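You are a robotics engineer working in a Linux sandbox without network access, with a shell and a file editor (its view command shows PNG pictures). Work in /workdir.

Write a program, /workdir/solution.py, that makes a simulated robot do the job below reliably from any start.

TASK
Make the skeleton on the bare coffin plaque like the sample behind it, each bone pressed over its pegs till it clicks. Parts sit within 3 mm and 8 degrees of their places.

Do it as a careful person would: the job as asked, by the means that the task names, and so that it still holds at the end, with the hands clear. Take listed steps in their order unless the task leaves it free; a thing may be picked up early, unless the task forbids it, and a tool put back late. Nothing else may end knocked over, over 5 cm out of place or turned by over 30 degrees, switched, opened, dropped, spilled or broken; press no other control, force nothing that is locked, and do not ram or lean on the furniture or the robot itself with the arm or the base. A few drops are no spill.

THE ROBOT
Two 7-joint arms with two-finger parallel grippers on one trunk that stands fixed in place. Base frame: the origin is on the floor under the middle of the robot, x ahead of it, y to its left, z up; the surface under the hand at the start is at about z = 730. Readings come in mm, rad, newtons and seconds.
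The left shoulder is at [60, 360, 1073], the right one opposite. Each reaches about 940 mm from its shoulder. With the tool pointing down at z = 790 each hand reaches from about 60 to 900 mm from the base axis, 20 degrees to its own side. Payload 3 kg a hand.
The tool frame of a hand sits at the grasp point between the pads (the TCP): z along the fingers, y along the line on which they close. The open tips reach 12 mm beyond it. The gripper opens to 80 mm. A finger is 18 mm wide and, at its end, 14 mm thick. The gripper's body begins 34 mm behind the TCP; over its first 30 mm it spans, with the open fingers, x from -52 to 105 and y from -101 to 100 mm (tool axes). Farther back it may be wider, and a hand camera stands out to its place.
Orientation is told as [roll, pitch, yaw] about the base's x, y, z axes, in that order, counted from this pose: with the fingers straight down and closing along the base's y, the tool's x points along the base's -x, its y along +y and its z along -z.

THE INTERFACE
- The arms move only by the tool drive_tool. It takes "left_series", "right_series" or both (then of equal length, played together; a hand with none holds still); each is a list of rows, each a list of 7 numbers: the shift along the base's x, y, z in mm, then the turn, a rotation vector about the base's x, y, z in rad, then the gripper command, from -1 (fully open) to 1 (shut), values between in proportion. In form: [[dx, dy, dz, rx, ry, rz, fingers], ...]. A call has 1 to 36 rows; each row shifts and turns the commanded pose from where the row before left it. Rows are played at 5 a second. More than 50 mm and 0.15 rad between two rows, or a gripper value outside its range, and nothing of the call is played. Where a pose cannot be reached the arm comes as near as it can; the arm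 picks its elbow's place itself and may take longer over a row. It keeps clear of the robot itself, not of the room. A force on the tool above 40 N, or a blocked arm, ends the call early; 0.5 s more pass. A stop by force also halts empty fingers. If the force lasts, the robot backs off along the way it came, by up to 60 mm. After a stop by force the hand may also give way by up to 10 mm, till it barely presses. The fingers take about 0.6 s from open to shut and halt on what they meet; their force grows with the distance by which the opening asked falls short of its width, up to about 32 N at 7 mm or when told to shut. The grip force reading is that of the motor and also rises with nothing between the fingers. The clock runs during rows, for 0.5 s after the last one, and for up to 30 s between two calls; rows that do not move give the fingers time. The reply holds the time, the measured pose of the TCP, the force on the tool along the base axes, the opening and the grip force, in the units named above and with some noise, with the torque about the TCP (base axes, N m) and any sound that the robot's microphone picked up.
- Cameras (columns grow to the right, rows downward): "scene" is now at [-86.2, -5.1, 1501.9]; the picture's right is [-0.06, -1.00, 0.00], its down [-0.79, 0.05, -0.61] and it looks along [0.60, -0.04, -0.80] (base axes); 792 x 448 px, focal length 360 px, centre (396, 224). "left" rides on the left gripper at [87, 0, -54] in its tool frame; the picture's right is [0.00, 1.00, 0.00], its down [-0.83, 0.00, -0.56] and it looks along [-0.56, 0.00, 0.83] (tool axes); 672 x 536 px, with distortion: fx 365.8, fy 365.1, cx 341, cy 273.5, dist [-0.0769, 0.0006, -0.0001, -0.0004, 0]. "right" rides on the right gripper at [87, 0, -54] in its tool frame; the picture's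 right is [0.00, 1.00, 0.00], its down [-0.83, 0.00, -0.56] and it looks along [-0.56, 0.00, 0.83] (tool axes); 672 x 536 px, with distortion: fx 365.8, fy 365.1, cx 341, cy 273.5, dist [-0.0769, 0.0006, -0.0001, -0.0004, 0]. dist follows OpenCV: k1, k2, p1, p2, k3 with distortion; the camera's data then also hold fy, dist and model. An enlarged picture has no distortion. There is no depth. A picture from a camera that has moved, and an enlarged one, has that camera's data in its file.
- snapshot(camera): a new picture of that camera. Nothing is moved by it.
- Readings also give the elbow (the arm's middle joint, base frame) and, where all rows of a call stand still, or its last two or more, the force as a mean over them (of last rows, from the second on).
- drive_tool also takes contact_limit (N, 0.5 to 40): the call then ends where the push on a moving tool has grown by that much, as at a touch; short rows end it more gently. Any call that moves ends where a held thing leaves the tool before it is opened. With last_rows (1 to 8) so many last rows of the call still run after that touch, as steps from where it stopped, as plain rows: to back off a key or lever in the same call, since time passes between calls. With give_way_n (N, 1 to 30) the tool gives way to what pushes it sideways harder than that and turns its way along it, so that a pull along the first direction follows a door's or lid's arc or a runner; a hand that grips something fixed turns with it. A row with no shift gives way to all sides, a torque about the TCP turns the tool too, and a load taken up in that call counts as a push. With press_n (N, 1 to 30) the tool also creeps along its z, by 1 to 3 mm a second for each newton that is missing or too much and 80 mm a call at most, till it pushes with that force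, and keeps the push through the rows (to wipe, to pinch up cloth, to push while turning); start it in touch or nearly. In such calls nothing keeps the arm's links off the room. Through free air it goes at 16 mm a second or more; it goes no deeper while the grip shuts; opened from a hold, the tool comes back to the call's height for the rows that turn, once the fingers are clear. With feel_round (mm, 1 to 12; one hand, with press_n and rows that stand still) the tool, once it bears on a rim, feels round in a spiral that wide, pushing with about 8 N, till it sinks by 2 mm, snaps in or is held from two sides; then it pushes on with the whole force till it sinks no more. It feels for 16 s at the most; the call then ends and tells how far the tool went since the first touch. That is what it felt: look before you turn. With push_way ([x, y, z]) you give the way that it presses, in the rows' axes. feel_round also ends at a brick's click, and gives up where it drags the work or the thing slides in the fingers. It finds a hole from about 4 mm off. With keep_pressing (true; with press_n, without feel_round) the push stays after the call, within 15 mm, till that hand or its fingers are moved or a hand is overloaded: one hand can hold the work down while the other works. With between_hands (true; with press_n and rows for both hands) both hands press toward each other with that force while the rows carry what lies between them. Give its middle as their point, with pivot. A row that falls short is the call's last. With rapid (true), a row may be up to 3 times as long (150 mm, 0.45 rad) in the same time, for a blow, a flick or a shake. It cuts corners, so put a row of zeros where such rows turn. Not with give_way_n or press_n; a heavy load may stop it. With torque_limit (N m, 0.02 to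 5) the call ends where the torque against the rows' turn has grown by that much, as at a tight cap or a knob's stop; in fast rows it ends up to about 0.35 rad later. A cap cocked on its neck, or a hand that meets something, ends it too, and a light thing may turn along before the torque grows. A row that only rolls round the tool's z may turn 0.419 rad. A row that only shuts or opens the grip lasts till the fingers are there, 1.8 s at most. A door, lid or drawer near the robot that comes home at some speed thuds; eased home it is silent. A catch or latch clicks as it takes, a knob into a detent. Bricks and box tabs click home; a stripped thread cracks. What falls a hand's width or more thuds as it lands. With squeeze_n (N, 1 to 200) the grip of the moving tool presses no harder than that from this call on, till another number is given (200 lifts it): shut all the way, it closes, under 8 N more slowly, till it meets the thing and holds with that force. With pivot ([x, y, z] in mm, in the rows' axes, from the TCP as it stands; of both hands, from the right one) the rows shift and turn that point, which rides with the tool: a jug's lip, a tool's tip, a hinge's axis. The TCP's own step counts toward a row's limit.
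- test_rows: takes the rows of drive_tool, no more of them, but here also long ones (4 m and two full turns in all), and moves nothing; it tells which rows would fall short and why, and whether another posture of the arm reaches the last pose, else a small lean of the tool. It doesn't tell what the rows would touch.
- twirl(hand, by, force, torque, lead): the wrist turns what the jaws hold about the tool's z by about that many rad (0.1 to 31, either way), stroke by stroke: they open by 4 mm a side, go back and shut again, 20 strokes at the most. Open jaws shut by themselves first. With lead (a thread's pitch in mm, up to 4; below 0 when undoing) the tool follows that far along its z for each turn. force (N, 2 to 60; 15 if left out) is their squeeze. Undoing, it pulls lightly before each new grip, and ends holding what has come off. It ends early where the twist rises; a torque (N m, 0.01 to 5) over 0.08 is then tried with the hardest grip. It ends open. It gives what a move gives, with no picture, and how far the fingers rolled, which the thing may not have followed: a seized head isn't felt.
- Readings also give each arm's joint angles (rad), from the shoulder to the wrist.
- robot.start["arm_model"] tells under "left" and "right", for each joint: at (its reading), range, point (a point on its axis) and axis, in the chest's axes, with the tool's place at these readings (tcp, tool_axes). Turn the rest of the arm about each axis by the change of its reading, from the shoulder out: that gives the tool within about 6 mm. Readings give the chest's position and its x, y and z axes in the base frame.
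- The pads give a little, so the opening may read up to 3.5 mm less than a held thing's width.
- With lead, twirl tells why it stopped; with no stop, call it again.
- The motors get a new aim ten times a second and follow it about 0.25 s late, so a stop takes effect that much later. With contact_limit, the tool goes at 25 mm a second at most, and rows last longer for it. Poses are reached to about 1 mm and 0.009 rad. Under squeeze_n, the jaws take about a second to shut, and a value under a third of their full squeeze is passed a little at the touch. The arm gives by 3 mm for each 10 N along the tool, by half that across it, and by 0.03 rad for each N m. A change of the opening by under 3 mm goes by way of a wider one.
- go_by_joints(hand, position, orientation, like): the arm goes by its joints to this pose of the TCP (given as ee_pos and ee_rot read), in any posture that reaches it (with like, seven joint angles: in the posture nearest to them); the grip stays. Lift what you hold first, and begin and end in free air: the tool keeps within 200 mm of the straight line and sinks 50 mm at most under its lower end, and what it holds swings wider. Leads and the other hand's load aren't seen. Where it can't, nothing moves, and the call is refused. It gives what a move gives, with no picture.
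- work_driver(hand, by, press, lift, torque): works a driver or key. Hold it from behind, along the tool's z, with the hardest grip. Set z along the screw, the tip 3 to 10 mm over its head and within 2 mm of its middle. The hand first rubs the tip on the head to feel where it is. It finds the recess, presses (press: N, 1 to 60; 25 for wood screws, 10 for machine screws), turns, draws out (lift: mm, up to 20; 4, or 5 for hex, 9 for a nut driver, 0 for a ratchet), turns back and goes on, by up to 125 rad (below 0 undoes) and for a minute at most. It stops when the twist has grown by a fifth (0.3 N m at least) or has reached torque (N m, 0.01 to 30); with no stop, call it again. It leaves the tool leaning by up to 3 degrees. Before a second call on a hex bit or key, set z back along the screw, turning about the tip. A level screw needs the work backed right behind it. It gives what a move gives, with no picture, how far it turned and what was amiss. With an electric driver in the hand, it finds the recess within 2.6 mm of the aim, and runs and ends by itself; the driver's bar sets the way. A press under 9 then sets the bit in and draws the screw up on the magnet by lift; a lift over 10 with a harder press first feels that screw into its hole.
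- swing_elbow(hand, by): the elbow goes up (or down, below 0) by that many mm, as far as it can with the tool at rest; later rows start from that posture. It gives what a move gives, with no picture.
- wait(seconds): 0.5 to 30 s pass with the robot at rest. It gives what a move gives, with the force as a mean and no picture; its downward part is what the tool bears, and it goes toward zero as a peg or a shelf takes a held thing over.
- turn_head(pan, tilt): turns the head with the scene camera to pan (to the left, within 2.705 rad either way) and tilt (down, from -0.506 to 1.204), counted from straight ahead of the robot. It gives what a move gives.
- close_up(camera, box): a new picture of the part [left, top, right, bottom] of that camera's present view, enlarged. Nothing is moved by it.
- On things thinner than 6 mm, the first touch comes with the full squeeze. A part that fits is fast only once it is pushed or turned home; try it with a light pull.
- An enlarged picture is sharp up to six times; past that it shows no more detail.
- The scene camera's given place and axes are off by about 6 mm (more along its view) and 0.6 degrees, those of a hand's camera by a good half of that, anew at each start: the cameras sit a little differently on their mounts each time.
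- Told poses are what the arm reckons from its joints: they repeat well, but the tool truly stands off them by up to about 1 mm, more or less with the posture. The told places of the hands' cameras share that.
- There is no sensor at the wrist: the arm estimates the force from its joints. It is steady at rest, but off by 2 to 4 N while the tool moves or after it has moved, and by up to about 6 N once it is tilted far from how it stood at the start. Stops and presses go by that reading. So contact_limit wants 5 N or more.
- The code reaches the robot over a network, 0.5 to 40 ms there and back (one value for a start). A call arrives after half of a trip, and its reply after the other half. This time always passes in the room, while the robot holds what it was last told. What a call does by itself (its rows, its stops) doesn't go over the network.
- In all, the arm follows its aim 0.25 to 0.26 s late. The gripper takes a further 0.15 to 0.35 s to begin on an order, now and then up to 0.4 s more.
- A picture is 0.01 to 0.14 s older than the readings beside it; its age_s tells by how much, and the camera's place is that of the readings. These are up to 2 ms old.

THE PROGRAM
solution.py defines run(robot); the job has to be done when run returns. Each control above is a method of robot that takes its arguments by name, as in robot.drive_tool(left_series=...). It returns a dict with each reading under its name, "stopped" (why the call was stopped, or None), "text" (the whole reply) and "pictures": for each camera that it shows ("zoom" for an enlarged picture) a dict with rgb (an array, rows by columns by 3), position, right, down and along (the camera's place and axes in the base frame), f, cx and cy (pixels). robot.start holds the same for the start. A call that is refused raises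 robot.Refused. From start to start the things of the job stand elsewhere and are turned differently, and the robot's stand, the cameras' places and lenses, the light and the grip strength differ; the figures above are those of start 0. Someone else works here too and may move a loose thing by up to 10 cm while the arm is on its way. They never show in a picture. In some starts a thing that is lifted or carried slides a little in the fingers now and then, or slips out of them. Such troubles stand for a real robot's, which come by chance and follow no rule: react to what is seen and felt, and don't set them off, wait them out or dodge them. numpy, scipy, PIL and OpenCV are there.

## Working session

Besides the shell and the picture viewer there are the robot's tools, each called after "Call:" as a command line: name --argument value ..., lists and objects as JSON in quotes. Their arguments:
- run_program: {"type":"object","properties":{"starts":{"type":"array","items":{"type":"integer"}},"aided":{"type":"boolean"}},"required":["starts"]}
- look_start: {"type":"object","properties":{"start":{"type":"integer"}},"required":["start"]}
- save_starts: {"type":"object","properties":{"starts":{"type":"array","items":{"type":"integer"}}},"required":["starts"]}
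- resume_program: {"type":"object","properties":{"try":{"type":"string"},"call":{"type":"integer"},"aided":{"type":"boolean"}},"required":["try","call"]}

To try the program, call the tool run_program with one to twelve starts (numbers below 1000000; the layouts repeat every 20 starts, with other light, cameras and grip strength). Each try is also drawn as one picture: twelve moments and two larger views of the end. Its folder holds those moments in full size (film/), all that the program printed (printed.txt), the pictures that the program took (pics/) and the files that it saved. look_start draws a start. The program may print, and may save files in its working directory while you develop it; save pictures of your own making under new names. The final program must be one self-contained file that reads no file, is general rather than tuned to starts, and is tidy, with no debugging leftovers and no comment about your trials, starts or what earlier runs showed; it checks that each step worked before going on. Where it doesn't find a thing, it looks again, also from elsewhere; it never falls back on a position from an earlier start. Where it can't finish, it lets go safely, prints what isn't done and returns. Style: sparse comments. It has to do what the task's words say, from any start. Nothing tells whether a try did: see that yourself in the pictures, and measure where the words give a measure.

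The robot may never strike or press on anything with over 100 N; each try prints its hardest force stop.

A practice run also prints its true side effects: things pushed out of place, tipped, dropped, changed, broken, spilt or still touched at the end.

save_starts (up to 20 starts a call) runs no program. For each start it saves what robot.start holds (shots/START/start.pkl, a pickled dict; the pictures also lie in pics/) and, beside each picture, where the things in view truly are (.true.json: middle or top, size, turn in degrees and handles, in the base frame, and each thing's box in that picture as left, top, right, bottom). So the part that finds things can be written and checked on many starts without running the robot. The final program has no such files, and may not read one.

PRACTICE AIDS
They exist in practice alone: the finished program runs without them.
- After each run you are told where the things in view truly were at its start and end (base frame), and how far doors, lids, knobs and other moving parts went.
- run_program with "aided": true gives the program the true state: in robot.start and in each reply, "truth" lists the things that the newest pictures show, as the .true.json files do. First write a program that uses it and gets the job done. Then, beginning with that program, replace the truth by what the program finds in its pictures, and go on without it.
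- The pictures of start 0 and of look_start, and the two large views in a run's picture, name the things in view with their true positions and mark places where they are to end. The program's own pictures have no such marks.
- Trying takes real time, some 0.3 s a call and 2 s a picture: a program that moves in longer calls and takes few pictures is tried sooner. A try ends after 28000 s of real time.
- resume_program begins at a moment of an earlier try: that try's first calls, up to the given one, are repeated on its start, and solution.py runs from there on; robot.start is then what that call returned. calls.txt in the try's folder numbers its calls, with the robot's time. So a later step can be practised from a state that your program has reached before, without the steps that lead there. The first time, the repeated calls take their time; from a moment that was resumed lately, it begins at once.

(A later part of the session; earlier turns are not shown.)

View /tmp/v/m0.png

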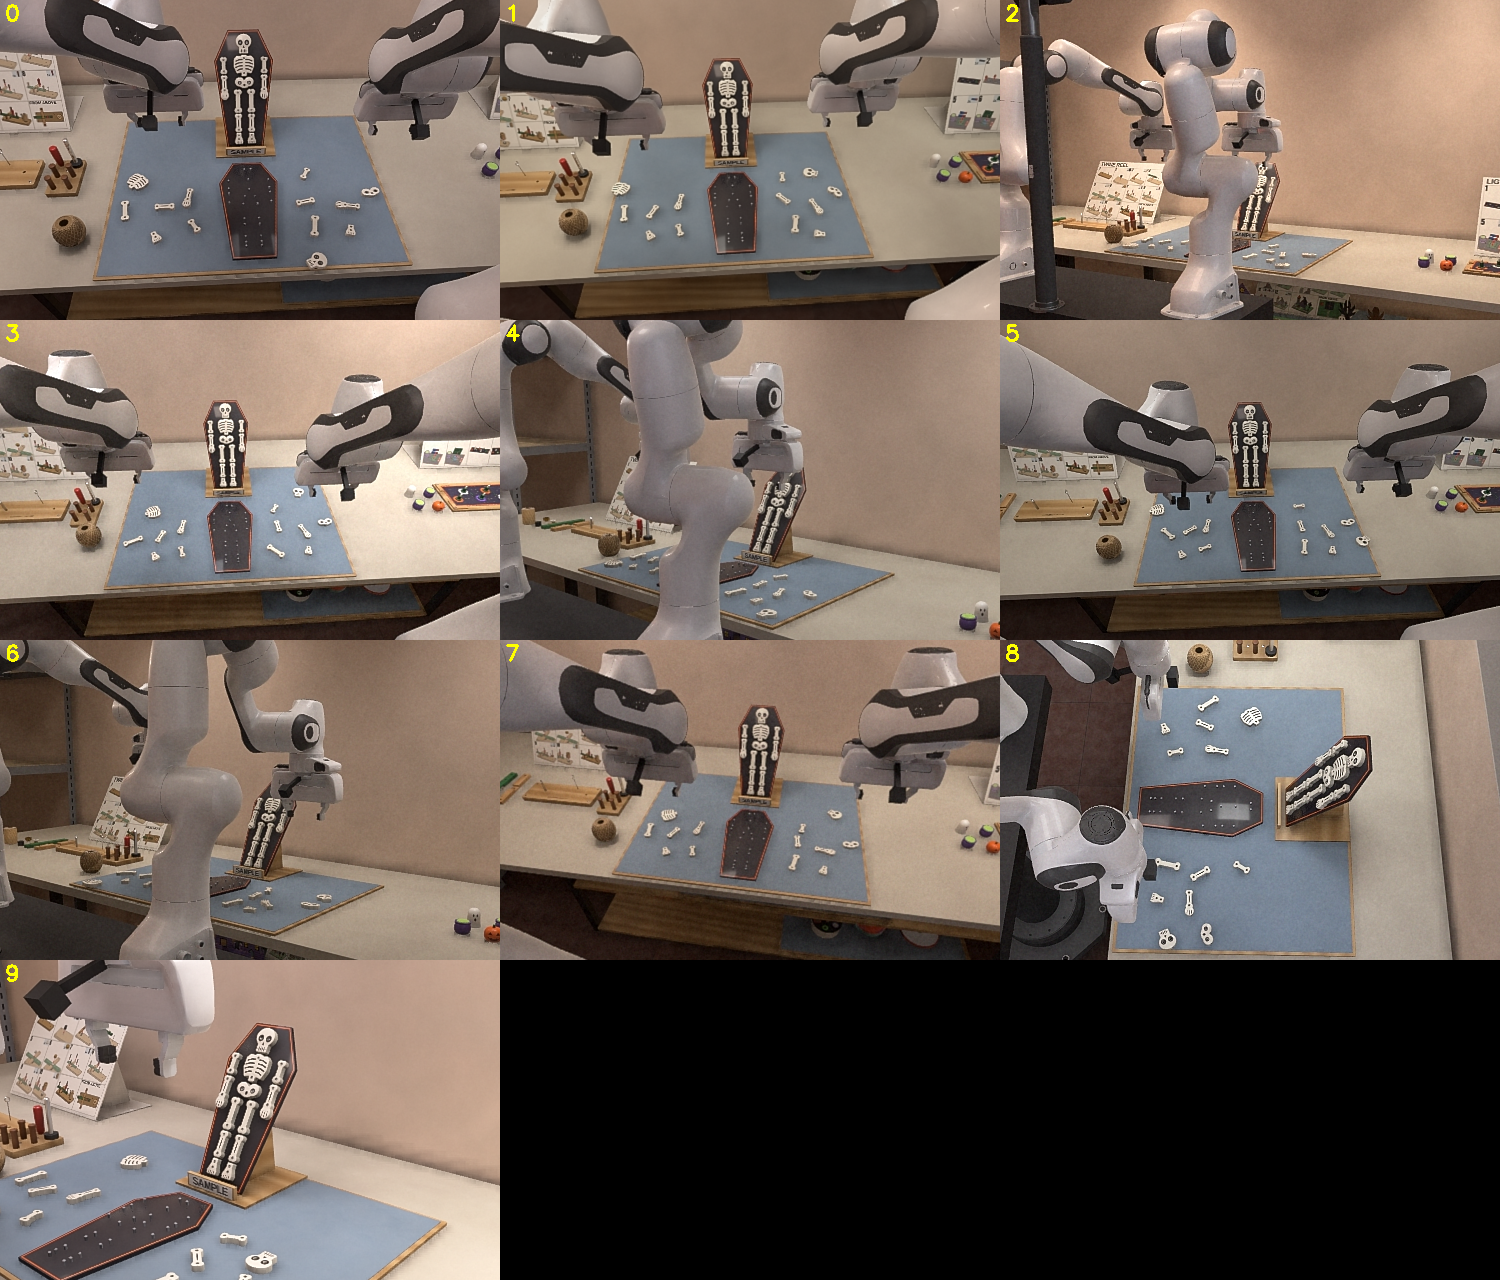

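View /tmp/v/m1.png

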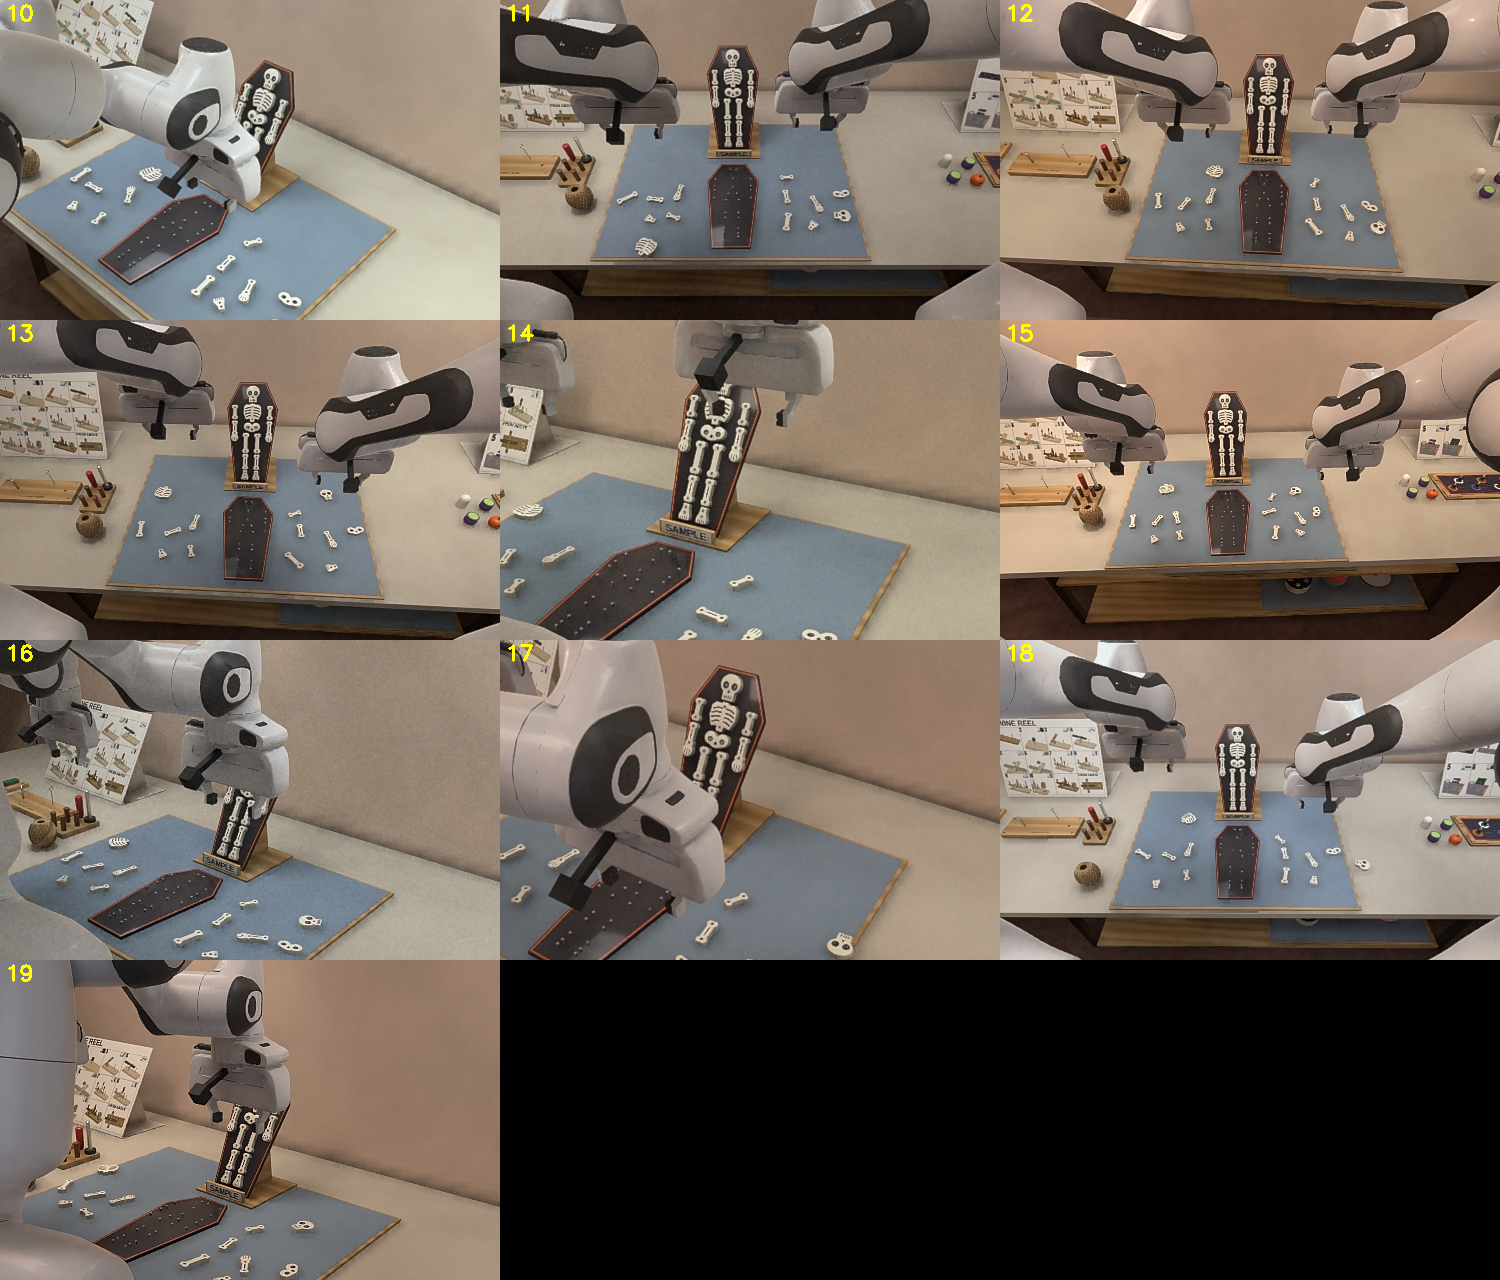

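```bash
cd /workdir; cat > /tmp/a.py <<'E'
import pickle, json, numpy as np
np.set_printoptions(precision=2,suppress=True,linewidth=200)
for i in range(20):
    s=pickle.load(open(f'shots/{i}/start.pkl','rb'))
    T={}
    for c in ('scene','left','right'):
        for th in json.load(open(f'shots/{i}/pics/000_{c}.true.json'))['things']:
            T[(th['name'],tuple(th['centre']))]=th
    pl=[t for t in T.values() if t['name']=='coffin plaque'][0]
    p=s['pictures']['scene']
    print(i,'pl',pl['centre'],'cam',p['position'],p['along'],p['rgb'].shape,'chest',s['chest position'],s['arm_model']['left']['point'][0],s['arm_model']['right']['point'][0], s['left_ee_rot'], s['pictures']['left']['rgb'].shape)
    print('    ',' '.join(f"{t['name'][:4]}({t['centre'][0]-pl['centre'][0]:.0f},{t['centre'][1]-pl['centre'][1]:.0f},{t['yaw']:.0f}{'' if t['tilt']==0 else ' T%d'%t['tilt']})" for t in T.values() if t['size'][2]==11))
    if i in(1,2): print({t['name']:(t['centre'],t['size']) for t in T.values() if t['size'][2]!=11})
E
python3 /tmp/a.py
```

```text
0 pl [525.0, -65.0, 747.0] cam [ -86.2   -5.1 1501.9] [ 0.6  -0.04 -0.8 ] (448, 792, 3) chest [-0.1, -0.0, 1072.9] [60.0, 360.0, 0.0] [60.0, -360.0, 0.0] [0.0, 0.0, 0.0] (536, 672, 3)
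     skul(-178,-147,-159) rib (100,311,-131) hip (30,-335,-80) uppe(-59,148,122) uppe(110,-165,-120) fore(36,167,-100) fore(-13,-259,170) thig(0,330,-82) thig(-75,-160,-102) shin(8,228,0) shin(6,-149,11) foot(-88,243,-60) foot(-93,-249,-105)
1 pl [575.0, -15.0, 747.0] cam [ -83.2   -6.3 1505.9] [ 0.64 -0.05 -0.76] (448, 792, 3) chest [-0.1, -0.1, 1073.0] [60.0, 360.0, 0.0] [60.0, -360.0, 0.0] [0.0, 0.0, 0.002] (536, 672, 3)
     skul(142,-265,-20) rib (103,360,-116) hip (50,-328,40) uppe(-75,160,-75) uppe(128,-168,-96) fore(36,167,-100) fore(-9,-253,-70) thig(0,330,-82) thig(-73,-179,-102) shin(0,245,-115) shin(30,-157,131) foot(-88,244,-60) foot(-114,-242,165)
{'coffin plaque': ([575.0, -15.0, 747.0], [164.0, 324.0, 16.0]), 'ball of twine': ([533.0, 446.0, 766.0], [74.0, 74.0, 72.0]), 'skeleton kit board': ([670.0, -15.0, 734.0], [760.0, 580.0, 9.0])}
2 pl [625.0, -65.0, 747.0] cam [-1277.4 -1168.8  1235.1] [ 0.88  0.45 -0.16] (448, 792, 3) chest [-0.2, 0.1, 1072.9] [60.0, 360.0, 0.0] [60.0, -360.0, 0.0] [0.0, 0.0, 0.0] (536, 672, 3)
     skul(-142,-311,-152) rib (-115,317,97) hip (30,-335,-80) uppe(-94,155,122) uppe(110,-165,-120) fore(36,167,-100) fore(-9,-253,-70) thig(0,330,-82) thig(-75,-160,-102) shin(0,245,-115) shin(16,-185,-13) foot(-88,244,-60) foot(-93,-249,-105)
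{'coffin plaque': ([625.0, -65.0, 747.0], [164.0, 324.0, 16.0]), 'ball of twine': ([583.0, 394.0, 766.0], [74.0, 74.0, 72.0]), 'winding peg': ([715.0, 428.0, 761.0], [18.0, 18.0, 57.0])}
3 pl [625.0, -15.0, 747.0] cam [ -81.7   -5.2 1508.1] [ 0.66 -0.04 -0.75] (448, 792, 3) chest [-0.1, -0.0, 1073.2] [60.0, 360.0, 0.0] [60.0, -360.0, 0.0] [0.0, 0.0, 0.0] (536, 672, 3)
     skul(197,-270,-106) rib (116,277,-159) hip (30,-335,-80) uppe(-75,160,-75) uppe(110,-165,-120) fore(36,167,-100) fore(-9,-253,-70) thig(-20,322,25) thig(-90,-142,135) shin(-4,235,69) shin(20,-165,-84) foot(-88,244,-60) foot(-93,-249,-105)
4 pl [525.0, 35.0, 747.0] cam [ -701.9 -1160.3  1245.9] [ 0.74  0.63 -0.22] (448, 792, 3) chest [-0.1, -0.0, 1072.8] [60.0, 360.0, 0.0] [60.0, -360.0, 0.0] [0.0, 0.0, 0.0] (536, 672, 3)
     skul(-153,-328,-99) rib (-104,317,29) hip (31,-321,-120) uppe(-75,160,-75) uppe(110,-165,-120) fore(36,167,-100) fore(-9,-253,-70) thig(0,330,-82) thig(-75,-160,-102) shin(3,259,113) shin(20,-165,-84) foot(-88,243,-60) foot(-93,-249,-105)
5 pl [625.0, -65.0, 747.0] cam [ -80.6   -4.1 1509.7] [ 0.68 -0.03 -0.73] (448, 792, 3) chest [-0.1, 0.0, 1073.2] [60.0, 360.0, 0.0] [60.0, -360.0, 0.0] [0.0, 0.0, 0.0] (536, 672, 3)
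     skul(-59,-361,31) rib (128,356,-165) hip (30,-335,-80) uppe(-64,169,23) uppe(125,-175,-176) fore(36,167,-100) fore(-9,-253,-70) thig(6,300,-46) thig(-75,-160,-102) shin(19,225,-143) shin(20,-165,-84) foot(-88,243,-60) foot(-93,-249,-105)
6 pl [525.0, -15.0, 747.0] cam [ -775.9 -1158.6  1194.8] [ 0.78  0.6  -0.19] (448, 792, 3) chest [0.1, -0.2, 1073.0] [60.0, 360.0, 0.0] [60.0, -360.0, 0.0] [0.0, 0.0, 0.0] (536, 672, 3)
     skul(119,-327,-44) rib (-167,300,87) hip (30,-335,-80) uppe(-75,160,-75) uppe(89,-160,117) fore(36,167,-100) fore(-30,-241,142) thig(-16,323,-137) thig(-75,-160,-102) shin(0,245,-115) shin(20,-165,-84) foot(-88,243,-60) foot(-96,-235,-171)
7 pl [725.0, 135.0, 747.0] cam [ -79.9   13.2 1512.3] [ 0.69  0.11 -0.71] (448, 792, 3) chest [0.1, -0.1, 1073.0] [60.0, 360.0, 0.0] [60.0, -360.0, 0.0] [0.003, 0.002, -0.003] (536, 672, 3)
     skul(179,-287,143) rib (88,288,28) hip (30,-335,-80) uppe(-75,160,-75) uppe(86,-178,81) fore(36,167,-100) fore(-10,-253,-10) thig(0,330,-82) thig(-75,-160,-102) shin(0,245,-115) shin(20,-165,-84) foot(-88,244,-60) foot(-93,-249,-105)
8 pl [625.0, 85.0, 747.0] cam [ 767.7 -558.4 2112.1] [-0.01  0.35 -0.94] (448, 792, 3) chest [-0.2, -0.0, 1073.1] [60.0, 360.0, 0.0] [60.0, -360.0, 0.0] [0.0, 0.0, 0.0] (536, 672, 3)
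     skul(-64,-349,-155) rib (129,272,36) hip (30,-335,-80) uppe(-75,160,-75) uppe(110,-165,-120) fore(36,167,-100) fore(-15,-258,3) thig(7,315,127) thig(-75,-160,-102) shin(0,245,-115) shin(8,-183,-58) foot(-109,233,23) foot(-93,-249,-105)
9 pl [675.0, 85.0, 747.0] cam [ 121.8 -656.8 1217.5] [ 0.7   0.6  -0.38] (448, 792, 3) chest [-0.0, 0.0, 1072.9] [60.0, 360.0, 0.0] [60.0, -360.0, 0.0] [0.0, 0.0, 0.001] (536, 672, 3)
     skul(66,-232,91) rib (207,227,29) hip (30,-335,-80) uppe(-75,160,-75) uppe(92,-153,-155) fore(36,167,-100) fore(-9,-253,-70) thig(19,316,89) thig(-75,-160,-102) shin(0,245,-115) shin(10,-154,-43) foot(-110,238,32) foot(-93,-249,-105)
10 pl [686.0, -67.0, 747.0] cam [  20.6 -885.5 1716.7] [ 0.56  0.5  -0.66] (448, 792, 3) chest [0.0, 0.0, 1072.9] [60.0, 360.0, 0.0] [60.0, -360.0, 0.0] [0.002, 0.0, 0.0] (536, 672, 3)
     skul(-49,-362,-54) rib (125,198,83) hip (29,-335,-80) uppe(-75,160,-75) uppe(109,-166,-120) fore(31,174,129) fore(-10,-253,-70) thig(0,330,-82) thig(-62,-174,-84) shin(-10,264,5) shin(19,-165,-84) foot(-88,243,-60) foot(-75,-236,149)
11 pl [525.0, 35.0, 747.0] cam [ -86.3   -0.3 1501.6] [ 0.6 -0.  -0.8] (448, 792, 3) chest [0.1, -0.0, 1072.9] [60.0, 360.0, 0.0] [60.0, -360.0, 0.0] [0.0, 0.0, 0.0] (536, 672, 3)
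     skul(-54,-323,175) rib (-160,233,-115) hip (30,-335,-80) uppe(-57,171,-21) uppe(100,-172,-176) fore(36,167,-100) fore(-9,-253,-70) thig(15,321,36) thig(-75,-160,-102) shin(9,235,-8) shin(20,-165,-84) foot(-67,236,154) foot(-89,-231,51)
12 pl [525.0, -15.0, 747.0] cam [ -85.1    3.6 1503.2] [ 0.62  0.03 -0.79] (448, 792, 3) chest [0.1, -0.0, 1073.0] [60.0, 360.0, 0.0] [60.0, -360.0, 0.0] [0.0, 0.0, 0.0] (536, 672, 3)
     skul(-59,-337,48) rib (147,166,68) hip (19,-324,-128) uppe(-75,160,-75) uppe(110,-165,-120) fore(36,167,-100) fore(-9,-253,-70) thig(8,328,-78) thig(-66,-148,123) shin(0,245,-115) shin(20,-165,-84) foot(-88,243,-60) foot(-93,-249,-105)
13 pl [525.0, 35.0, 747.0] cam [ -84.4    3.7 1504.2] [ 0.63  0.03 -0.78] (448, 792, 3) chest [0.1, -0.1, 1072.8] [60.0, 360.0, 0.0] [60.0, -360.0, 0.0] [0.0, -0.002, -0.002] (536, 672, 3)
     skul(184,-262,-76) rib (167,294,79) hip (30,-335,-80) uppe(-75,160,-75) uppe(90,-150,24) fore(36,167,-100) fore(-9,-253,-70) thig(0,330,-82) thig(-91,-141,133) shin(-5,228,28) shin(20,-165,-84) foot(-88,243,-60) foot(-110,-247,-163)
14 pl [575.0, -65.0, 747.0] cam [ -71.  -635.5 1308.6] [ 0.77  0.41 -0.48] (448, 792, 3) chest [-0.0, -0.1, 1072.8] [60.0, 360.0, 0.0] [60.0, -360.0, 0.0] [0.0, 0.0, 0.001] (536, 672, 3)
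     skul(-92,-318,-34) rib (145,345,95) hip (30,-335,-80) uppe(-75,160,-75) uppe(110,-165,-120) fore(36,167,-100) fore(-26,-243,78) thig(-20,344,82) thig(-75,-160,-102) shin(-12,244,-67) shin(6,-168,175) foot(-88,244,-60) foot(-109,-230,-112)
15 pl [715.0, 26.0, 747.0] cam [ -80.3   -4.  1510.2] [ 0.68 -0.03 -0.73] (448, 792, 3) chest [-0.1, -0.2, 1072.8] [60.0, 360.0, 0.0] [60.0, -360.0, 0.0] [0.0, 0.0, 0.002] (536, 672, 3)
     skul(140,-258,-134) rib (176,236,103) hip (20,-316,-13) uppe(-75,160,-75) uppe(109,-166,-120) fore(13,179,107) fore(-10,-253,-70) thig(1,330,-82) thig(-76,-160,-102) shin(0,245,-115) shin(28,-147,-159) foot(-88,243,-60) foot(-78,-240,-48)
16 pl [625.0, 35.0, 747.0] cam [-180.9 -874.8 1427.9] [ 0.69  0.58 -0.43] (448, 792, 3) chest [0.1, 0.0, 1072.9] [60.0, 360.0, 0.0] [60.0, -360.0, 0.0] [0.0, 0.001, -0.002] (536, 672, 3)
     skul(135,-312,23) rib (136,310,59) hip (30,-335,-80) uppe(-59,143,-119) uppe(110,-165,-120) fore(36,167,-100) fore(9,-258,-150) thig(0,330,-82) thig(-75,-160,-102) shin(0,245,-115) shin(20,-165,-84) foot(-88,243,-60) foot(-93,-235,45)
17 pl [632.0, -17.0, 747.0] cam [  90.7 -597.6 1472.1] [ 0.66  0.41 -0.63] (448, 792, 3) chest [-0.0, -0.0, 1073.0] [60.0, 360.0, 0.0] [60.0, -360.0, 0.0] [0.0, 0.0, 0.0] (536, 672, 3)
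     skul(110,-363,96) rib (158,169,129) hip (31,-334,-80) uppe(-76,160,-75) uppe(110,-164,-120) fore(35,167,-100) fore(-23,-253,74) thig(-5,349,-179) thig(-75,-160,-102) shin(-3,264,-103) shin(20,-164,-84) foot(-71,254,-26) foot(-93,-249,-105)
18 pl [575.0, 35.0, 747.0] cam [ -81.8   -0.1 1507.7] [ 0.66 -0.   -0.75] (448, 792, 3) chest [0.1, -0.1, 1072.9] [60.0, 360.0, 0.0] [60.0, -360.0, 0.0] [0.0, 0.001, 0.0] (536, 672, 3)
     skul(-20,-425,154) rib (196,191,-142) hip (30,-335,-80) uppe(-75,160,-75) uppe(86,-154,129) fore(36,167,-100) fore(-9,-253,-70) thig(15,322,147) thig(-75,-160,-102) shin(5,231,-30) shin(20,-165,-84) foot(-112,252,97) foot(-93,-249,-105)
19 pl [675.0, 85.0, 747.0] cam [-163.4 -807.7 1361. ] [ 0.72  0.58 -0.38] (448, 792, 3) chest [-0.0, -0.0, 1073.2] [60.0, 360.0, 0.0] [60.0, -360.0, 0.0] [0.0, 0.0, 0.0] (536, 672, 3)
     skul(188,-239,-115) rib (128,353,-52) hip (14,-326,10) uppe(-76,179,-13) uppe(110,-165,-120) fore(24,172,75) fore(-22,-245,125) thig(-11,347,122) thig(-75,-160,-102) shin(0,245,-115) shin(20,-165,-84) foot(-75,258,-131) foot(-93,-249,-105)
```

```bash
mkdir -p /workdir/dev; cd /workdir; cat > dev/base.py <<'E'
import numpy as np, cv2, pickle, time, os
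from scipy.spatial.transform import Rotation as Rot
np.set_printoptions(precision=2,suppress=True,linewidth=200)
R0=np.diag([-1.,1,-1])
def rpy(r,p,y): return Rot.from_euler('xyz',[r,p,y]).as_matrix()@R0
class B:
    def __init__(s,robot):
        s.r=robot; s.last=robot.start; s.g={'left':-1,'right':-1}; s.log=[]
    def pose(s,h):
        return np.array(s.last[h+'_ee_pos']), rpy(*s.last[h+'_ee_rot'])
    def call(s,name,**k):
        t=time.time()
        r=getattr(s.r,name)(**k)
        if 'left_ee_pos' in r: s.last=r
        s.dt=time.time()-t
        return r
    def go(s,h,p,R=None,g=None,step=40,hold=0,**k):
        p0,R1=s.pose(h)
        if R is None: R=R1
        if g is not None: s.g[h]=g
        d=np.array(p,float)-p0; w=Rot.from_matrix(R@R1.T).as_rotvec()
        n=int(max(1,np.ceil(np.linalg.norm(d)/step),np.ceil(np.linalg.norm(w)/0.13)))
        rows=[list(d/n)+list(w/n)+[s.g[h]]]*n+[[0]*6+[s.g[h]]]*hold
        rows=[[float(v) for v in r] for r in rows]
        for i in range(0,len(rows),36):
            r=s.call('drive_tool',**{h+'_series':rows[i:i+36]},**k)
        return r
    def show(s,h,tag=''):
        r=s.last
        print(tag,'t',r['time'],'dt %.1f'%s.dt,r[h+'_ee_pos'],r[h+'_ee_rot'],'F',r[h+'_force'],'gap',r[h+'_finger_gap'],r[h+'_finger_force'],'stop',r['stopped'],list(r['pictures']))
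    def keep(s,tag,h,pic):
        s.log.append(dict(tag=tag,h=h,pic=pic,pos=s.last[h+'_ee_pos'],rot=s.last[h+'_ee_rot'],q=s.last[h+'_joint angles'],gap=s.last[h+'_finger_gap'],truth=s.last.get('truth')))
    def save(s): pickle.dump(s.log,open('log.pkl','wb'))
E
cat > dev/e1.py <<'E'
def run(robot):
    b=B(robot)
    print(os.getcwd(), os.path.exists('/workdir/dev/base.py'))
    T=robot.start['truth']
    print(T if not isinstance(T,list) else T[0])
    pl=np.array([525,-65,747.])
    b.go('right',[450,-450,980]); b.show('right')
    print(b.last['text'])
    h='left'
    def down(x,y,z):
        R=rpy(0,np.radians(34),0)
        return np.array([x,y,z])-R@np.array([87,0,-54.]),R
    r=b.go(h,*down(500,-65,1050),hold=2); b.show(h)
    r=b.call('snapshot',camera=h); print(r['text'],b.dt); b.keep('plq',h,r['pictures'][h])
    r=b.call('close_up',camera=h,box=[200,50,480,530]); print(r['text'],b.dt,{k:(v if k!='rgb' else v.shape) for k,v in r['pictures']['zoom'].items()}); b.keep('plqz',h,r['pictures']['zoom'])
    for x in (420,520,600):
        r=b.go(h,*down(x,-65,940),hold=2); b.show(h)
        r=b.call('snapshot',camera=h); b.keep('plq',h,r['pictures'][h])
        r=b.call('close_up',camera=h,box=[171,130,511,410]); b.keep('plqz',h,r['pictures']['zoom'])
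    R=rpy(0,np.radians(-35),0)
    r=b.go(h,np.array([520,-65,1000])-R@np.array([87,0,-54.]),R,hold=2); b.show(h)
    r=b.call('snapshot',camera=h); b.keep('smp',h,r['pictures'][h])
    r=b.call('close_up',camera=h,box=[220,70,460,470]); b.keep('smpz',h,r['pictures']['zoom'])
    b.save()
E
cat dev/base.py dev/e1.py > solution.py
```

```text
(no output)
```

Call:
run_program --starts '[0]' --aided true

```text
start 0: the program ran to its end; ended at 11 s after 16 calls; force stops 0; side effects: none; picture: runs/002_start0/film.png
truly, at the start (base frame, mm): coffin plaque middle [525.0, -65.0, 747.0], turned -90.0 degrees; skull middle [347.0, -212.0, 744.0], turned -159.0 degrees; rib cage middle [625.0, 246.0, 744.0], turned -131.0 degrees; hip bone middle [555.0, -400.0, 744.0], turned -80.0 degrees; upper arm bone middle [466.0, 83.0, 744.0], turned 122.0 degrees; upper arm bone middle [635.0, -230.0, 744.0], turned -120.0 degrees; forearm bone middle [561.0, 102.0, 744.0], turned -100.0 degrees; forearm bone middle [512.0, -324.0, 744.0], turned 170.0 degrees; thigh bone middle [525.0, 265.0, 744.0], turned -82.0 degrees; thigh bone middle [450.0, -225.0, 744.0], turned -102.0 degrees; shin bone middle [533.0, 163.0, 744.0], turned 0.0 degrees; shin bone middle [531.0, -214.0, 744.0], turned 11.0 degrees; foot bone middle [437.0, 178.0, 744.0], turned -60.0 degrees; foot bone middle [432.0, -314.0, 744.0], turned -105.0 degrees; skeleton kit board middle [620.0, -65.0, 734.0], turned -90.0 degrees; skeleton sample middle [815.0, -65.0, 884.0], turned -90.0 degrees
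truly, at the end (base frame, mm): coffin plaque middle [525.0, -65.0, 747.0], turned -90.0 degrees; skull middle [347.0, -212.0, 744.0], turned -159.0 degrees; rib cage middle [625.0, 246.0, 744.0], turned -131.0 degrees; hip bone middle [555.0, -400.0, 744.0], turned -80.0 degrees; upper arm bone middle [466.0, 83.0, 744.0], turned 122.0 degrees; upper arm bone middle [635.0, -230.0, 744.0], turned -120.0 degrees; forearm bone middle [561.0, 102.0, 744.0], turned -100.0 degrees; forearm bone middle [512.0, -324.0, 744.0], turned 170.0 degrees; thigh bone middle [525.0, 265.0, 744.0], turned -82.0 degrees; thigh bone middle [450.0, -225.0, 744.0], turned -102.0 degrees; shin bone middle [533.0, 163.0, 744.0], turned 0.0 degrees; shin bone middle [531.0, -214.0, 744.0], turned 11.0 degrees; foot bone middle [437.0, 178.0, 744.0], turned -60.0 degrees; foot bone middle [432.0, -314.0, 744.0], turned -105.0 degrees; skeleton sample middle [815.0, -65.0, 884.0], turned -90.0 degrees; skeleton kit board middle [620.0, -65.0, 734.0], turned -90.0 degrees
/workdir/runs/002_start0 True
{'name': 'coffin plaque', 'centre': [525.0, -65.0, 747.0], 'size': [164.0, 324.0, 16.0], 'yaw': -90.0, 'tilt': 0, 'foot_top_z': [739.0, 755.0]}
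 t 1.2 dt 0.7 [449.8, -450.0, 979.5] [0.002, -0.003, 0.002] F [2.5, -0.4, -1.6] gap 80.1 0.0 stop None []
time: 1.2
left_ee_pos: [585.1, 137.0, 983.7]
left_ee_rot: [0.0, 0.001, 0.0]
left_force: [0.1, 0.6, 0.4]
left_ft_torque: [-0.01, 0.01, -0.06]
left_finger_gap: 80.1
left_finger_force: 0.1
left_joint angles: [0.318, 0.166, 0.087, 2.093, -0.019, 0.883, 0.415]
left_elbow: [184.1, 312.2, 1371.1]
right_ee_pos: [449.8, -450.0, 979.5]
right_ee_rot: [0.002, -0.003, 0.002]
right_force: [2.5, -0.4, -1.6]
right_ft_torque: [0.06, 0.12, -0.12]
right_finger_gap: 80.1
right_finger_force: 0.0
right_joint angles: [-0.145, -0.314, -0.086, 2.667, -0.035, 0.785, -0.204]
right_elbow: [40.1, -364.1, 1399.0]
right joints allow a turn about the tool's z of: [2.443, -4.189]
chest position: [0.1, 0.1, 1072.9]
chest axes: [[1.0, -0.0001, -0.0002], [0.0001, 1.0, -0.0001], [0.0002, 0.0001, 1.0]]
head pan, tilt: [-0.065, 0.92]
 t 3.3 dt 1.2 [541.9, -65.1, 957.3] [0.002, 0.595, -0.002] F [0.0, -0.6, 1.0] gap 80.1 0.2 stop None []
taken 1.0558359622955322
1.06 times; it has an f, cx and cy of its own 0.6929376125335693 {'position': array([ 500.2,  -64.7, 1049.8]), 'right': array([0., 1., 0.]), 'down': array([ 1., -0.,  0.]), 'along': array([ 0.,  0., -1.]), 'f': 388.6, 'cx': 336.9, 'cy': 248.6, 'age_s': 0.044, 'rgb': (538, 672, 3)}
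 t 5.0 dt 1.1 [462.5, -65.2, 846.9] [0.002, 0.59, 0.007] F [0.1, -0.1, 1.4] gap 80.1 0.0 stop None []
 t 6.6 dt 1.0 [561.6, -65.2, 846.0] [-0.002, 0.599, -0.005] F [1.2, -1.0, 2.0] gap 80.1 0.1 stop None []
 t 7.9 dt 0.9 [619.4, -64.3, 846.7] [-0.002, 0.587, -0.005] F [-1.0, -0.6, 2.0] gap 80.1 0.0 stop None []
 t 11.0 dt 1.7 [622.5, -65.6, 1005.6] [-0.005, -0.604, 0.007] F [0.5, 2.1, -0.9] gap 80.1 0.1 stop None []
```

```bash
cd /workdir; ls runs/002_start0 runs/002_start0/pics; cat runs/002_start0/calls.txt | cut -c1-150| head -20; cat > /tmp/c.py <<'E'
import pickle,cv2,numpy as np
L=pickle.load(open('/workdir/runs/002_start0/log.pkl','rb'))
ims=[cv2.resize(l['pic']['rgb'][...,::-1],(672,536)) for l in L]
cv2.imwrite('/tmp/v/a.png',np.vstack([np.hstack([ims[0],ims[3]]),np.hstack([ims[7],ims[9]])]))
E
python3 /tmp/c.py
```

```text
runs/002_start0:
calls.txt
film
film.png
log.pkl
pics
printed.txt
solution.py

runs/002_start0/pics:
000_left.json
000_left.png
000_right.json
000_right.png
000_scene.json
000_scene.png
003_left.json
003_left.png
004_zoom.json
004_zoom.png
007_left.json
007_left.png
008_zoom.json
008_zoom.png
010_left.json
010_left.png
011_zoom.json
011_zoom.png
013_left.json
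013_left.png
014_zoom.json
014_zoom.png
017_left.json
017_left.png
018_zoom.json
018_zoom.png
1 1.2 s drive_tool
2 3.3 s drive_tool
3 3.3 s snapshot
4 3.3 s close_up
5 5.0 s drive_tool
6 5.0 s snapshot
7 5.0 s close_up
8 6.6 s drive_tool
9 6.6 s snapshot
10 6.6 s close_up
11 7.9 s drive_tool
12 7.9 s snapshot
13 7.9 s close_up
14 11.0 s drive_tool
15 11.0 s snapshot
16 11.0 s close_up
```

View /tmp/v/a.png

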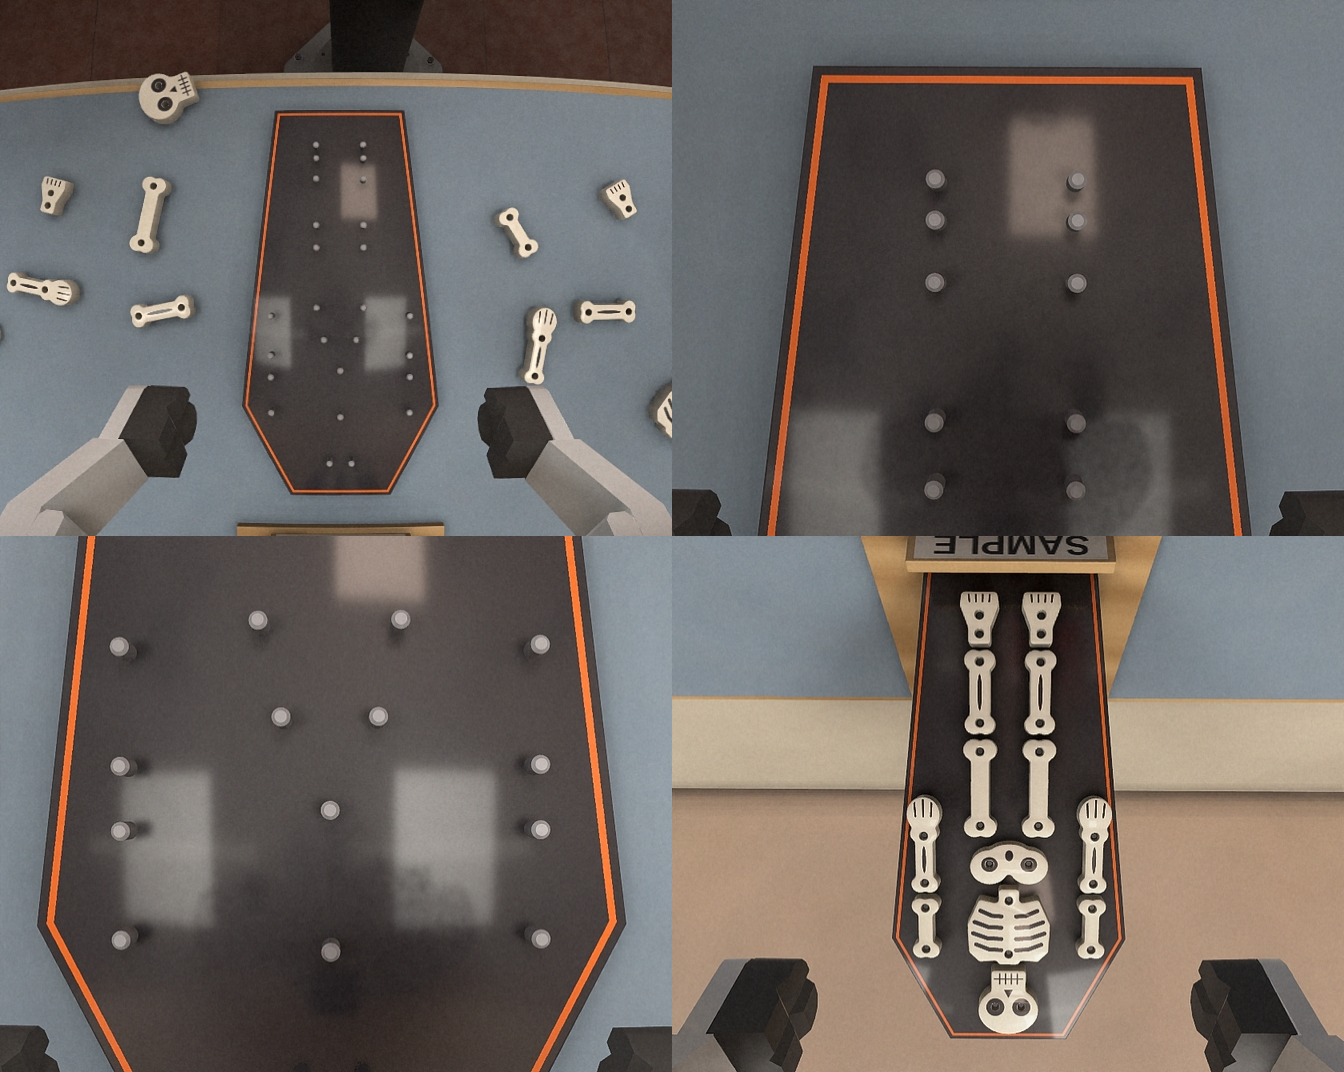

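```bash
cd /workdir; cat >> dev/base.py <<'E'
CAMP=np.array([87,0,-54.])
def campose(cam,yaw,pitch):
    R=Rot.from_euler('z',yaw,degrees=True).as_matrix()@rpy(0,np.radians(pitch),0)
    return np.array(cam,float)-R@CAMP,R
def lookat(p,dist,yaw,pitch):
    R=Rot.from_euler('z',yaw,degrees=True).as_matrix()@rpy(0,np.radians(pitch),0)
    a=R@np.array([-.562,0,.827])
    return np.array(p,float)-a*dist-R@CAMP,R
def zbox(k,cx=341,cy=273.5):
    w,h=336/k,268/k
    return [int(round(v)) for v in (cx-w,cy-h,cx+w,cy+h)]
E
cat > dev/e2.py <<'E'
def run(robot):
    b=B(robot)
    T=robot.start['truth']
    def zoom(tag,h,box,cam=None):
        r=b.call('close_up',camera=cam or h,box=box); b.keep(tag,h,r['pictures']['zoom'])
    b.go('right',[400,-480,980])
    for h,s in (('left',1),('right',-1)):
        for (x,d,yaw,pitch) in [(520,300,0,34),(500,260,-40,20),(500,260,40,20),(480,260,-90*s,25),(520,260,-60*s,0),(520,260,0,0),(440,190,0,30),(600,190,0,30),(520,200,0,10),(480,280,-130*s,25),(480,280,-175*s,30),(500,260,-90*s,30),(500,300,0,30)]:
            b.go(h,*lookat([x,-65,755],d,yaw,pitch),hold=3); b.show(h)
            r=b.call('snapshot',camera=h); b.keep('plq',h,r['pictures'][h])
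            zoom('plqz',h,zbox(1.8,341,250))
        for t in T:
            if t['size'][2]==11 and (t['centre'][1]>-65)==(h=='left'):
                c=t['centre']
                b.go(h,*lookat([c[0],c[1],750],200,0,34),hold=3)
                zoom('bone:'+t['name'],h,zbox(4.5))
        if h=='left':
            b.go(h,*lookat([815,-65,880],330,0,-30),hold=3); b.show(h)
            zoom('smp',h,zbox(1.5,341,260))
            for yy in (160,260,360): zoom('smp',h,zbox(4,341,yy))
            b.go(h,[450,330,980],rpy(0,0,0))
    b.go('right',[500,-150,900],rpy(0,0,0),hold=2)
    R=Rot.from_euler('z',-90,degrees=True).as_matrix()@rpy(0,np.radians(-56),0)
    b.go('left',np.array([470,150,945])-R@CAMP,R,hold=3); b.show('left'); b.show('right')
    zoom('grip','right',zbox(1.5,341,230),'left')
    b.go('right',[500,-150,900],rpy(0,0,-np.pi/2),g=0.4,hold=5); b.show('right')
    zoom('grip','right',zbox(1.5,341,230),'left')
    b.save()
E
cat dev/base.py dev/e2.py > solution.py
```

```text
(no output)
```

Call:
run_program --starts '[0]' --aided true

```text
start 0: the program ran to its end; ended at 121 s after 116 calls; force stops 0; side effects: none; picture: runs/003_start0/film.png
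truly, at the start (base frame, mm): coffin plaque middle [525.0, -65.0, 747.0], turned -90.0 degrees; skull middle [347.0, -212.0, 744.0], turned -159.0 degrees; rib cage middle [625.0, 246.0, 744.0], turned -131.0 degrees; hip bone middle [555.0, -400.0, 744.0], turned -80.0 degrees; upper arm bone middle [466.0, 83.0, 744.0], turned 122.0 degrees; upper arm bone middle [635.0, -230.0, 744.0], turned -120.0 degrees; forearm bone middle [561.0, 102.0, 744.0], turned -100.0 degrees; forearm bone middle [512.0, -324.0, 744.0], turned 170.0 degrees; thigh bone middle [525.0, 265.0, 744.0], turned -82.0 degrees; thigh bone middle [450.0, -225.0, 744.0], turned -102.0 degrees; shin bone middle [533.0, 163.0, 744.0], turned 0.0 degrees; shin bone middle [531.0, -214.0, 744.0], turned 11.0 degrees; foot bone middle [437.0, 178.0, 744.0], turned -60.0 degrees; foot bone middle [432.0, -314.0, 744.0], turned -105.0 degrees; skeleton kit board middle [620.0, -65.0, 734.0], turned -90.0 degrees; skeleton sample middle [815.0, -65.0, 884.0], turned -90.0 degrees
truly, at the end (base frame, mm): coffin plaque middle [525.0, -65.0, 747.0], turned -90.0 degrees; skull middle [347.0, -212.0, 744.0], turned -159.0 degrees; rib cage middle [625.0, 246.0, 744.0], turned -131.0 degrees; hip bone middle [555.0, -400.0, 744.0], turned -80.0 degrees; upper arm bone middle [466.0, 83.0, 744.0], turned 122.0 degrees; upper arm bone middle [635.0, -230.0, 744.0], turned -120.0 degrees; forearm bone middle [561.0, 102.0, 744.0], turned -100.0 degrees; forearm bone middle [512.0, -324.0, 744.0], turned 170.0 degrees; thigh bone middle [525.0, 265.0, 744.0], turned -82.0 degrees; thigh bone middle [450.0, -225.0, 744.0], turned -102.0 degrees; shin bone middle [533.0, 163.0, 744.0], turned 0.0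 degrees; shin bone middle [531.0, -214.0, 744.0], turned 11.0 degrees; foot bone middle [437.0, 178.0, 744.0], turned -60.0 degrees; foot bone middle [432.0, -314.0, 744.0], turned -105.0 degrees; skeleton kit board middle [620.0, -65.0, 734.0], turned -90.0 degrees; skeleton sample middle [815.0, -65.0, 884.0], turned -90.0 degrees
1 [473.6, -64.8, 854.6] [0.002, 0.518, -0.002] F [0.5, 0.1, 2.3] gap 80.1 0.0 stop None []
 t 24.2 dt 1.5 [633.0, -63.0, 853.2] [0.004, 0.525, 0.007] F [0.8, 0.5, 2.5] gap 80.1 0.0 stop None []
 t 26.5 dt 2.2 [516.0, -66.7, 869.3] [0.002, 0.178, -0.002] F [1.1, 0.8, 0.6] gap 80.1 0.1 stop None []
 t 31.3 dt 2.6 [473.4, -73.8, 944.9] [-0.005, 0.438, -2.272] F [1.2, -0.6, 0.5] gap 80.1 0.1 stop None []
 t 33.8 dt 2.0 [452.0, -67.8, 944.1] [0.002, 0.524, -3.056] F [0.5, 0.3, 0.0] gap 80.1 0.0 stop None []
 t 37.4 dt 1.9 [499.3, -94.2, 923.8] [0.002, 0.522, -1.567] F [-0.9, 0.3, 2.2] gap 80.1 0.1 stop None []
 t 41.1 dt 2.0 [527.2, -65.5, 963.6] [-0.007, 0.52, -0.005] F [0.0, -1.3, 0.8] gap 80.1 0.0 stop None []
 t 56.6 dt 1.6 [620.0, -64.8, 1020.8] [-0.001, -0.524, 0.005] F [-1.1, 1.3, -0.7] gap 80.1 0.2 stop None []
 t 62.9 dt 2.8 [559.8, -64.9, 961.6] [0.0, 0.59, 0.0] F [4.0, -1.2, -1.1] gap 80.1 0.1 stop None []
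 t 65.2 dt 1.4 [500.7, -65.3, 927.5] [0.003, 0.352, -0.7] F [2.4, 1.1, 0.9] gap 80.1 0.2 stop None []
 t 68.6 dt 2.1 [499.3, -64.8, 926.5] [-0.006, 0.351, 0.7] F [0.6, 0.8, 0.0] gap 80.1 0.0 stop None []
 t 71.1 dt 1.5 [479.6, -51.1, 925.5] [0.005, 0.431, 1.571] F [1.2, -0.8, -0.4] gap 80.1 0.1 stop None []
 t 73.5 dt 1.9 [491.1, -115.7, 915.8] [-0.004, 0.004, 1.049] F [1.7, 0.8, -0.2] gap 80.1 0.0 stop None []
 t 76.4 dt 1.9 [459.9, -65.5, 915.7] [0.004, 0.002, -0.004] F [1.9, -0.5, -0.8] gap 80.1 0.1 stop None []
 t 78.5 dt 1.9 [474.6, -64.6, 854.2] [-0.003, 0.522, 0.0] F [2.7, -0.1, 1.8] gap 80.1 0.0 stop None []
 t 80.5 dt 1.6 [634.4, -65.6, 854.5] [0.007, 0.522, 0.007] F [2.6, 0.8, 0.7] gap 80.1 0.0 stop None []
 t 82.4 dt 1.5 [514.4, -65.0, 869.3] [-0.002, 0.173, -0.002] F [2.4, -0.2, 1.2] gap 80.1 0.0 stop None []
 t 87.2 dt 3.7 [473.0, -55.2, 944.9] [-0.005, 0.438, 2.268] F [0.8, -1.0, -0.4] gap 80.1 0.1 stop None []
 t 89.7 dt 2.1 [451.8, -63.7, 944.5] [0.009, 0.524, 3.056] F [2.1, 0.7, -3.4] gap 80.1 0.1 stop None []
 t 93.3 dt 2.5 [499.9, -36.0, 923.5] [-0.006, 0.523, 1.567] F [-0.7, -1.5, 0.3] gap 80.1 0.0 stop None []
 t 97.0 dt 2.4 [525.8, -64.5, 964.0] [0.003, 0.522, 0.004] F [2.9, -0.1, 0.6] gap 80.1 0.0 stop None []
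 t 117.2 dt 2.2 [471.0, 56.7, 986.9] [-0.004, -0.975, -1.567] F [-0.3, 3.9, 1.7] gap 80.1 0.0 stop None []
 t 117.2 dt 2.2 [499.8, -149.6, 900.2] [0.004, -0.005, -0.003] F [2.0, -0.7, 1.8] gap 80.1 0.0 stop None []
 t 121.3 dt 2.4 [499.9, -150.0, 900.1] [0.0, -0.002, -1.569] F [2.2, 0.1, -1.2] gap 23.6 0.1 stop None []
```

```bash
cd /workdir; cat > /tmp/c.py <<'E'
import pickle,cv2,numpy as np
L=pickle.load(open('/workdir/runs/003_start0/log.pkl','rb'))
ims=[cv2.resize(l['pic']['rgb'][...,::-1][:,67:605],(340,340),interpolation=cv2.INTER_AREA) for l in L if l['tag'].startswith('bone')]
print([l['tag'] for l in L if l['tag'].startswith('bone')])
ims+=[ims[0]*0]*2
cv2.imwrite('/tmp/v/a.png',np.vstack([np.hstack(ims[i*5:i*5+5]) for i in range(3)]))
ims=[cv2.resize(l['pic']['rgb'][...,::-1],(672,536)) for l in L if l['tag'] in('smp','grip')]
cv2.imwrite('/tmp/v/b.png',np.vstack([np.hstack(ims[1:4]),np.hstack([ims[0],ims[4],ims[5]])]))
E
python3 /tmp/c.py
```

```text
['bone:rib cage', 'bone:upper arm bone', 'bone:forearm bone', 'bone:thigh bone', 'bone:shin bone', 'bone:foot bone', 'bone:skull', 'bone:hip bone', 'bone:upper arm bone', 'bone:forearm bone', 'bone:thigh bone', 'bone:shin bone', 'bone:foot bone']
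```

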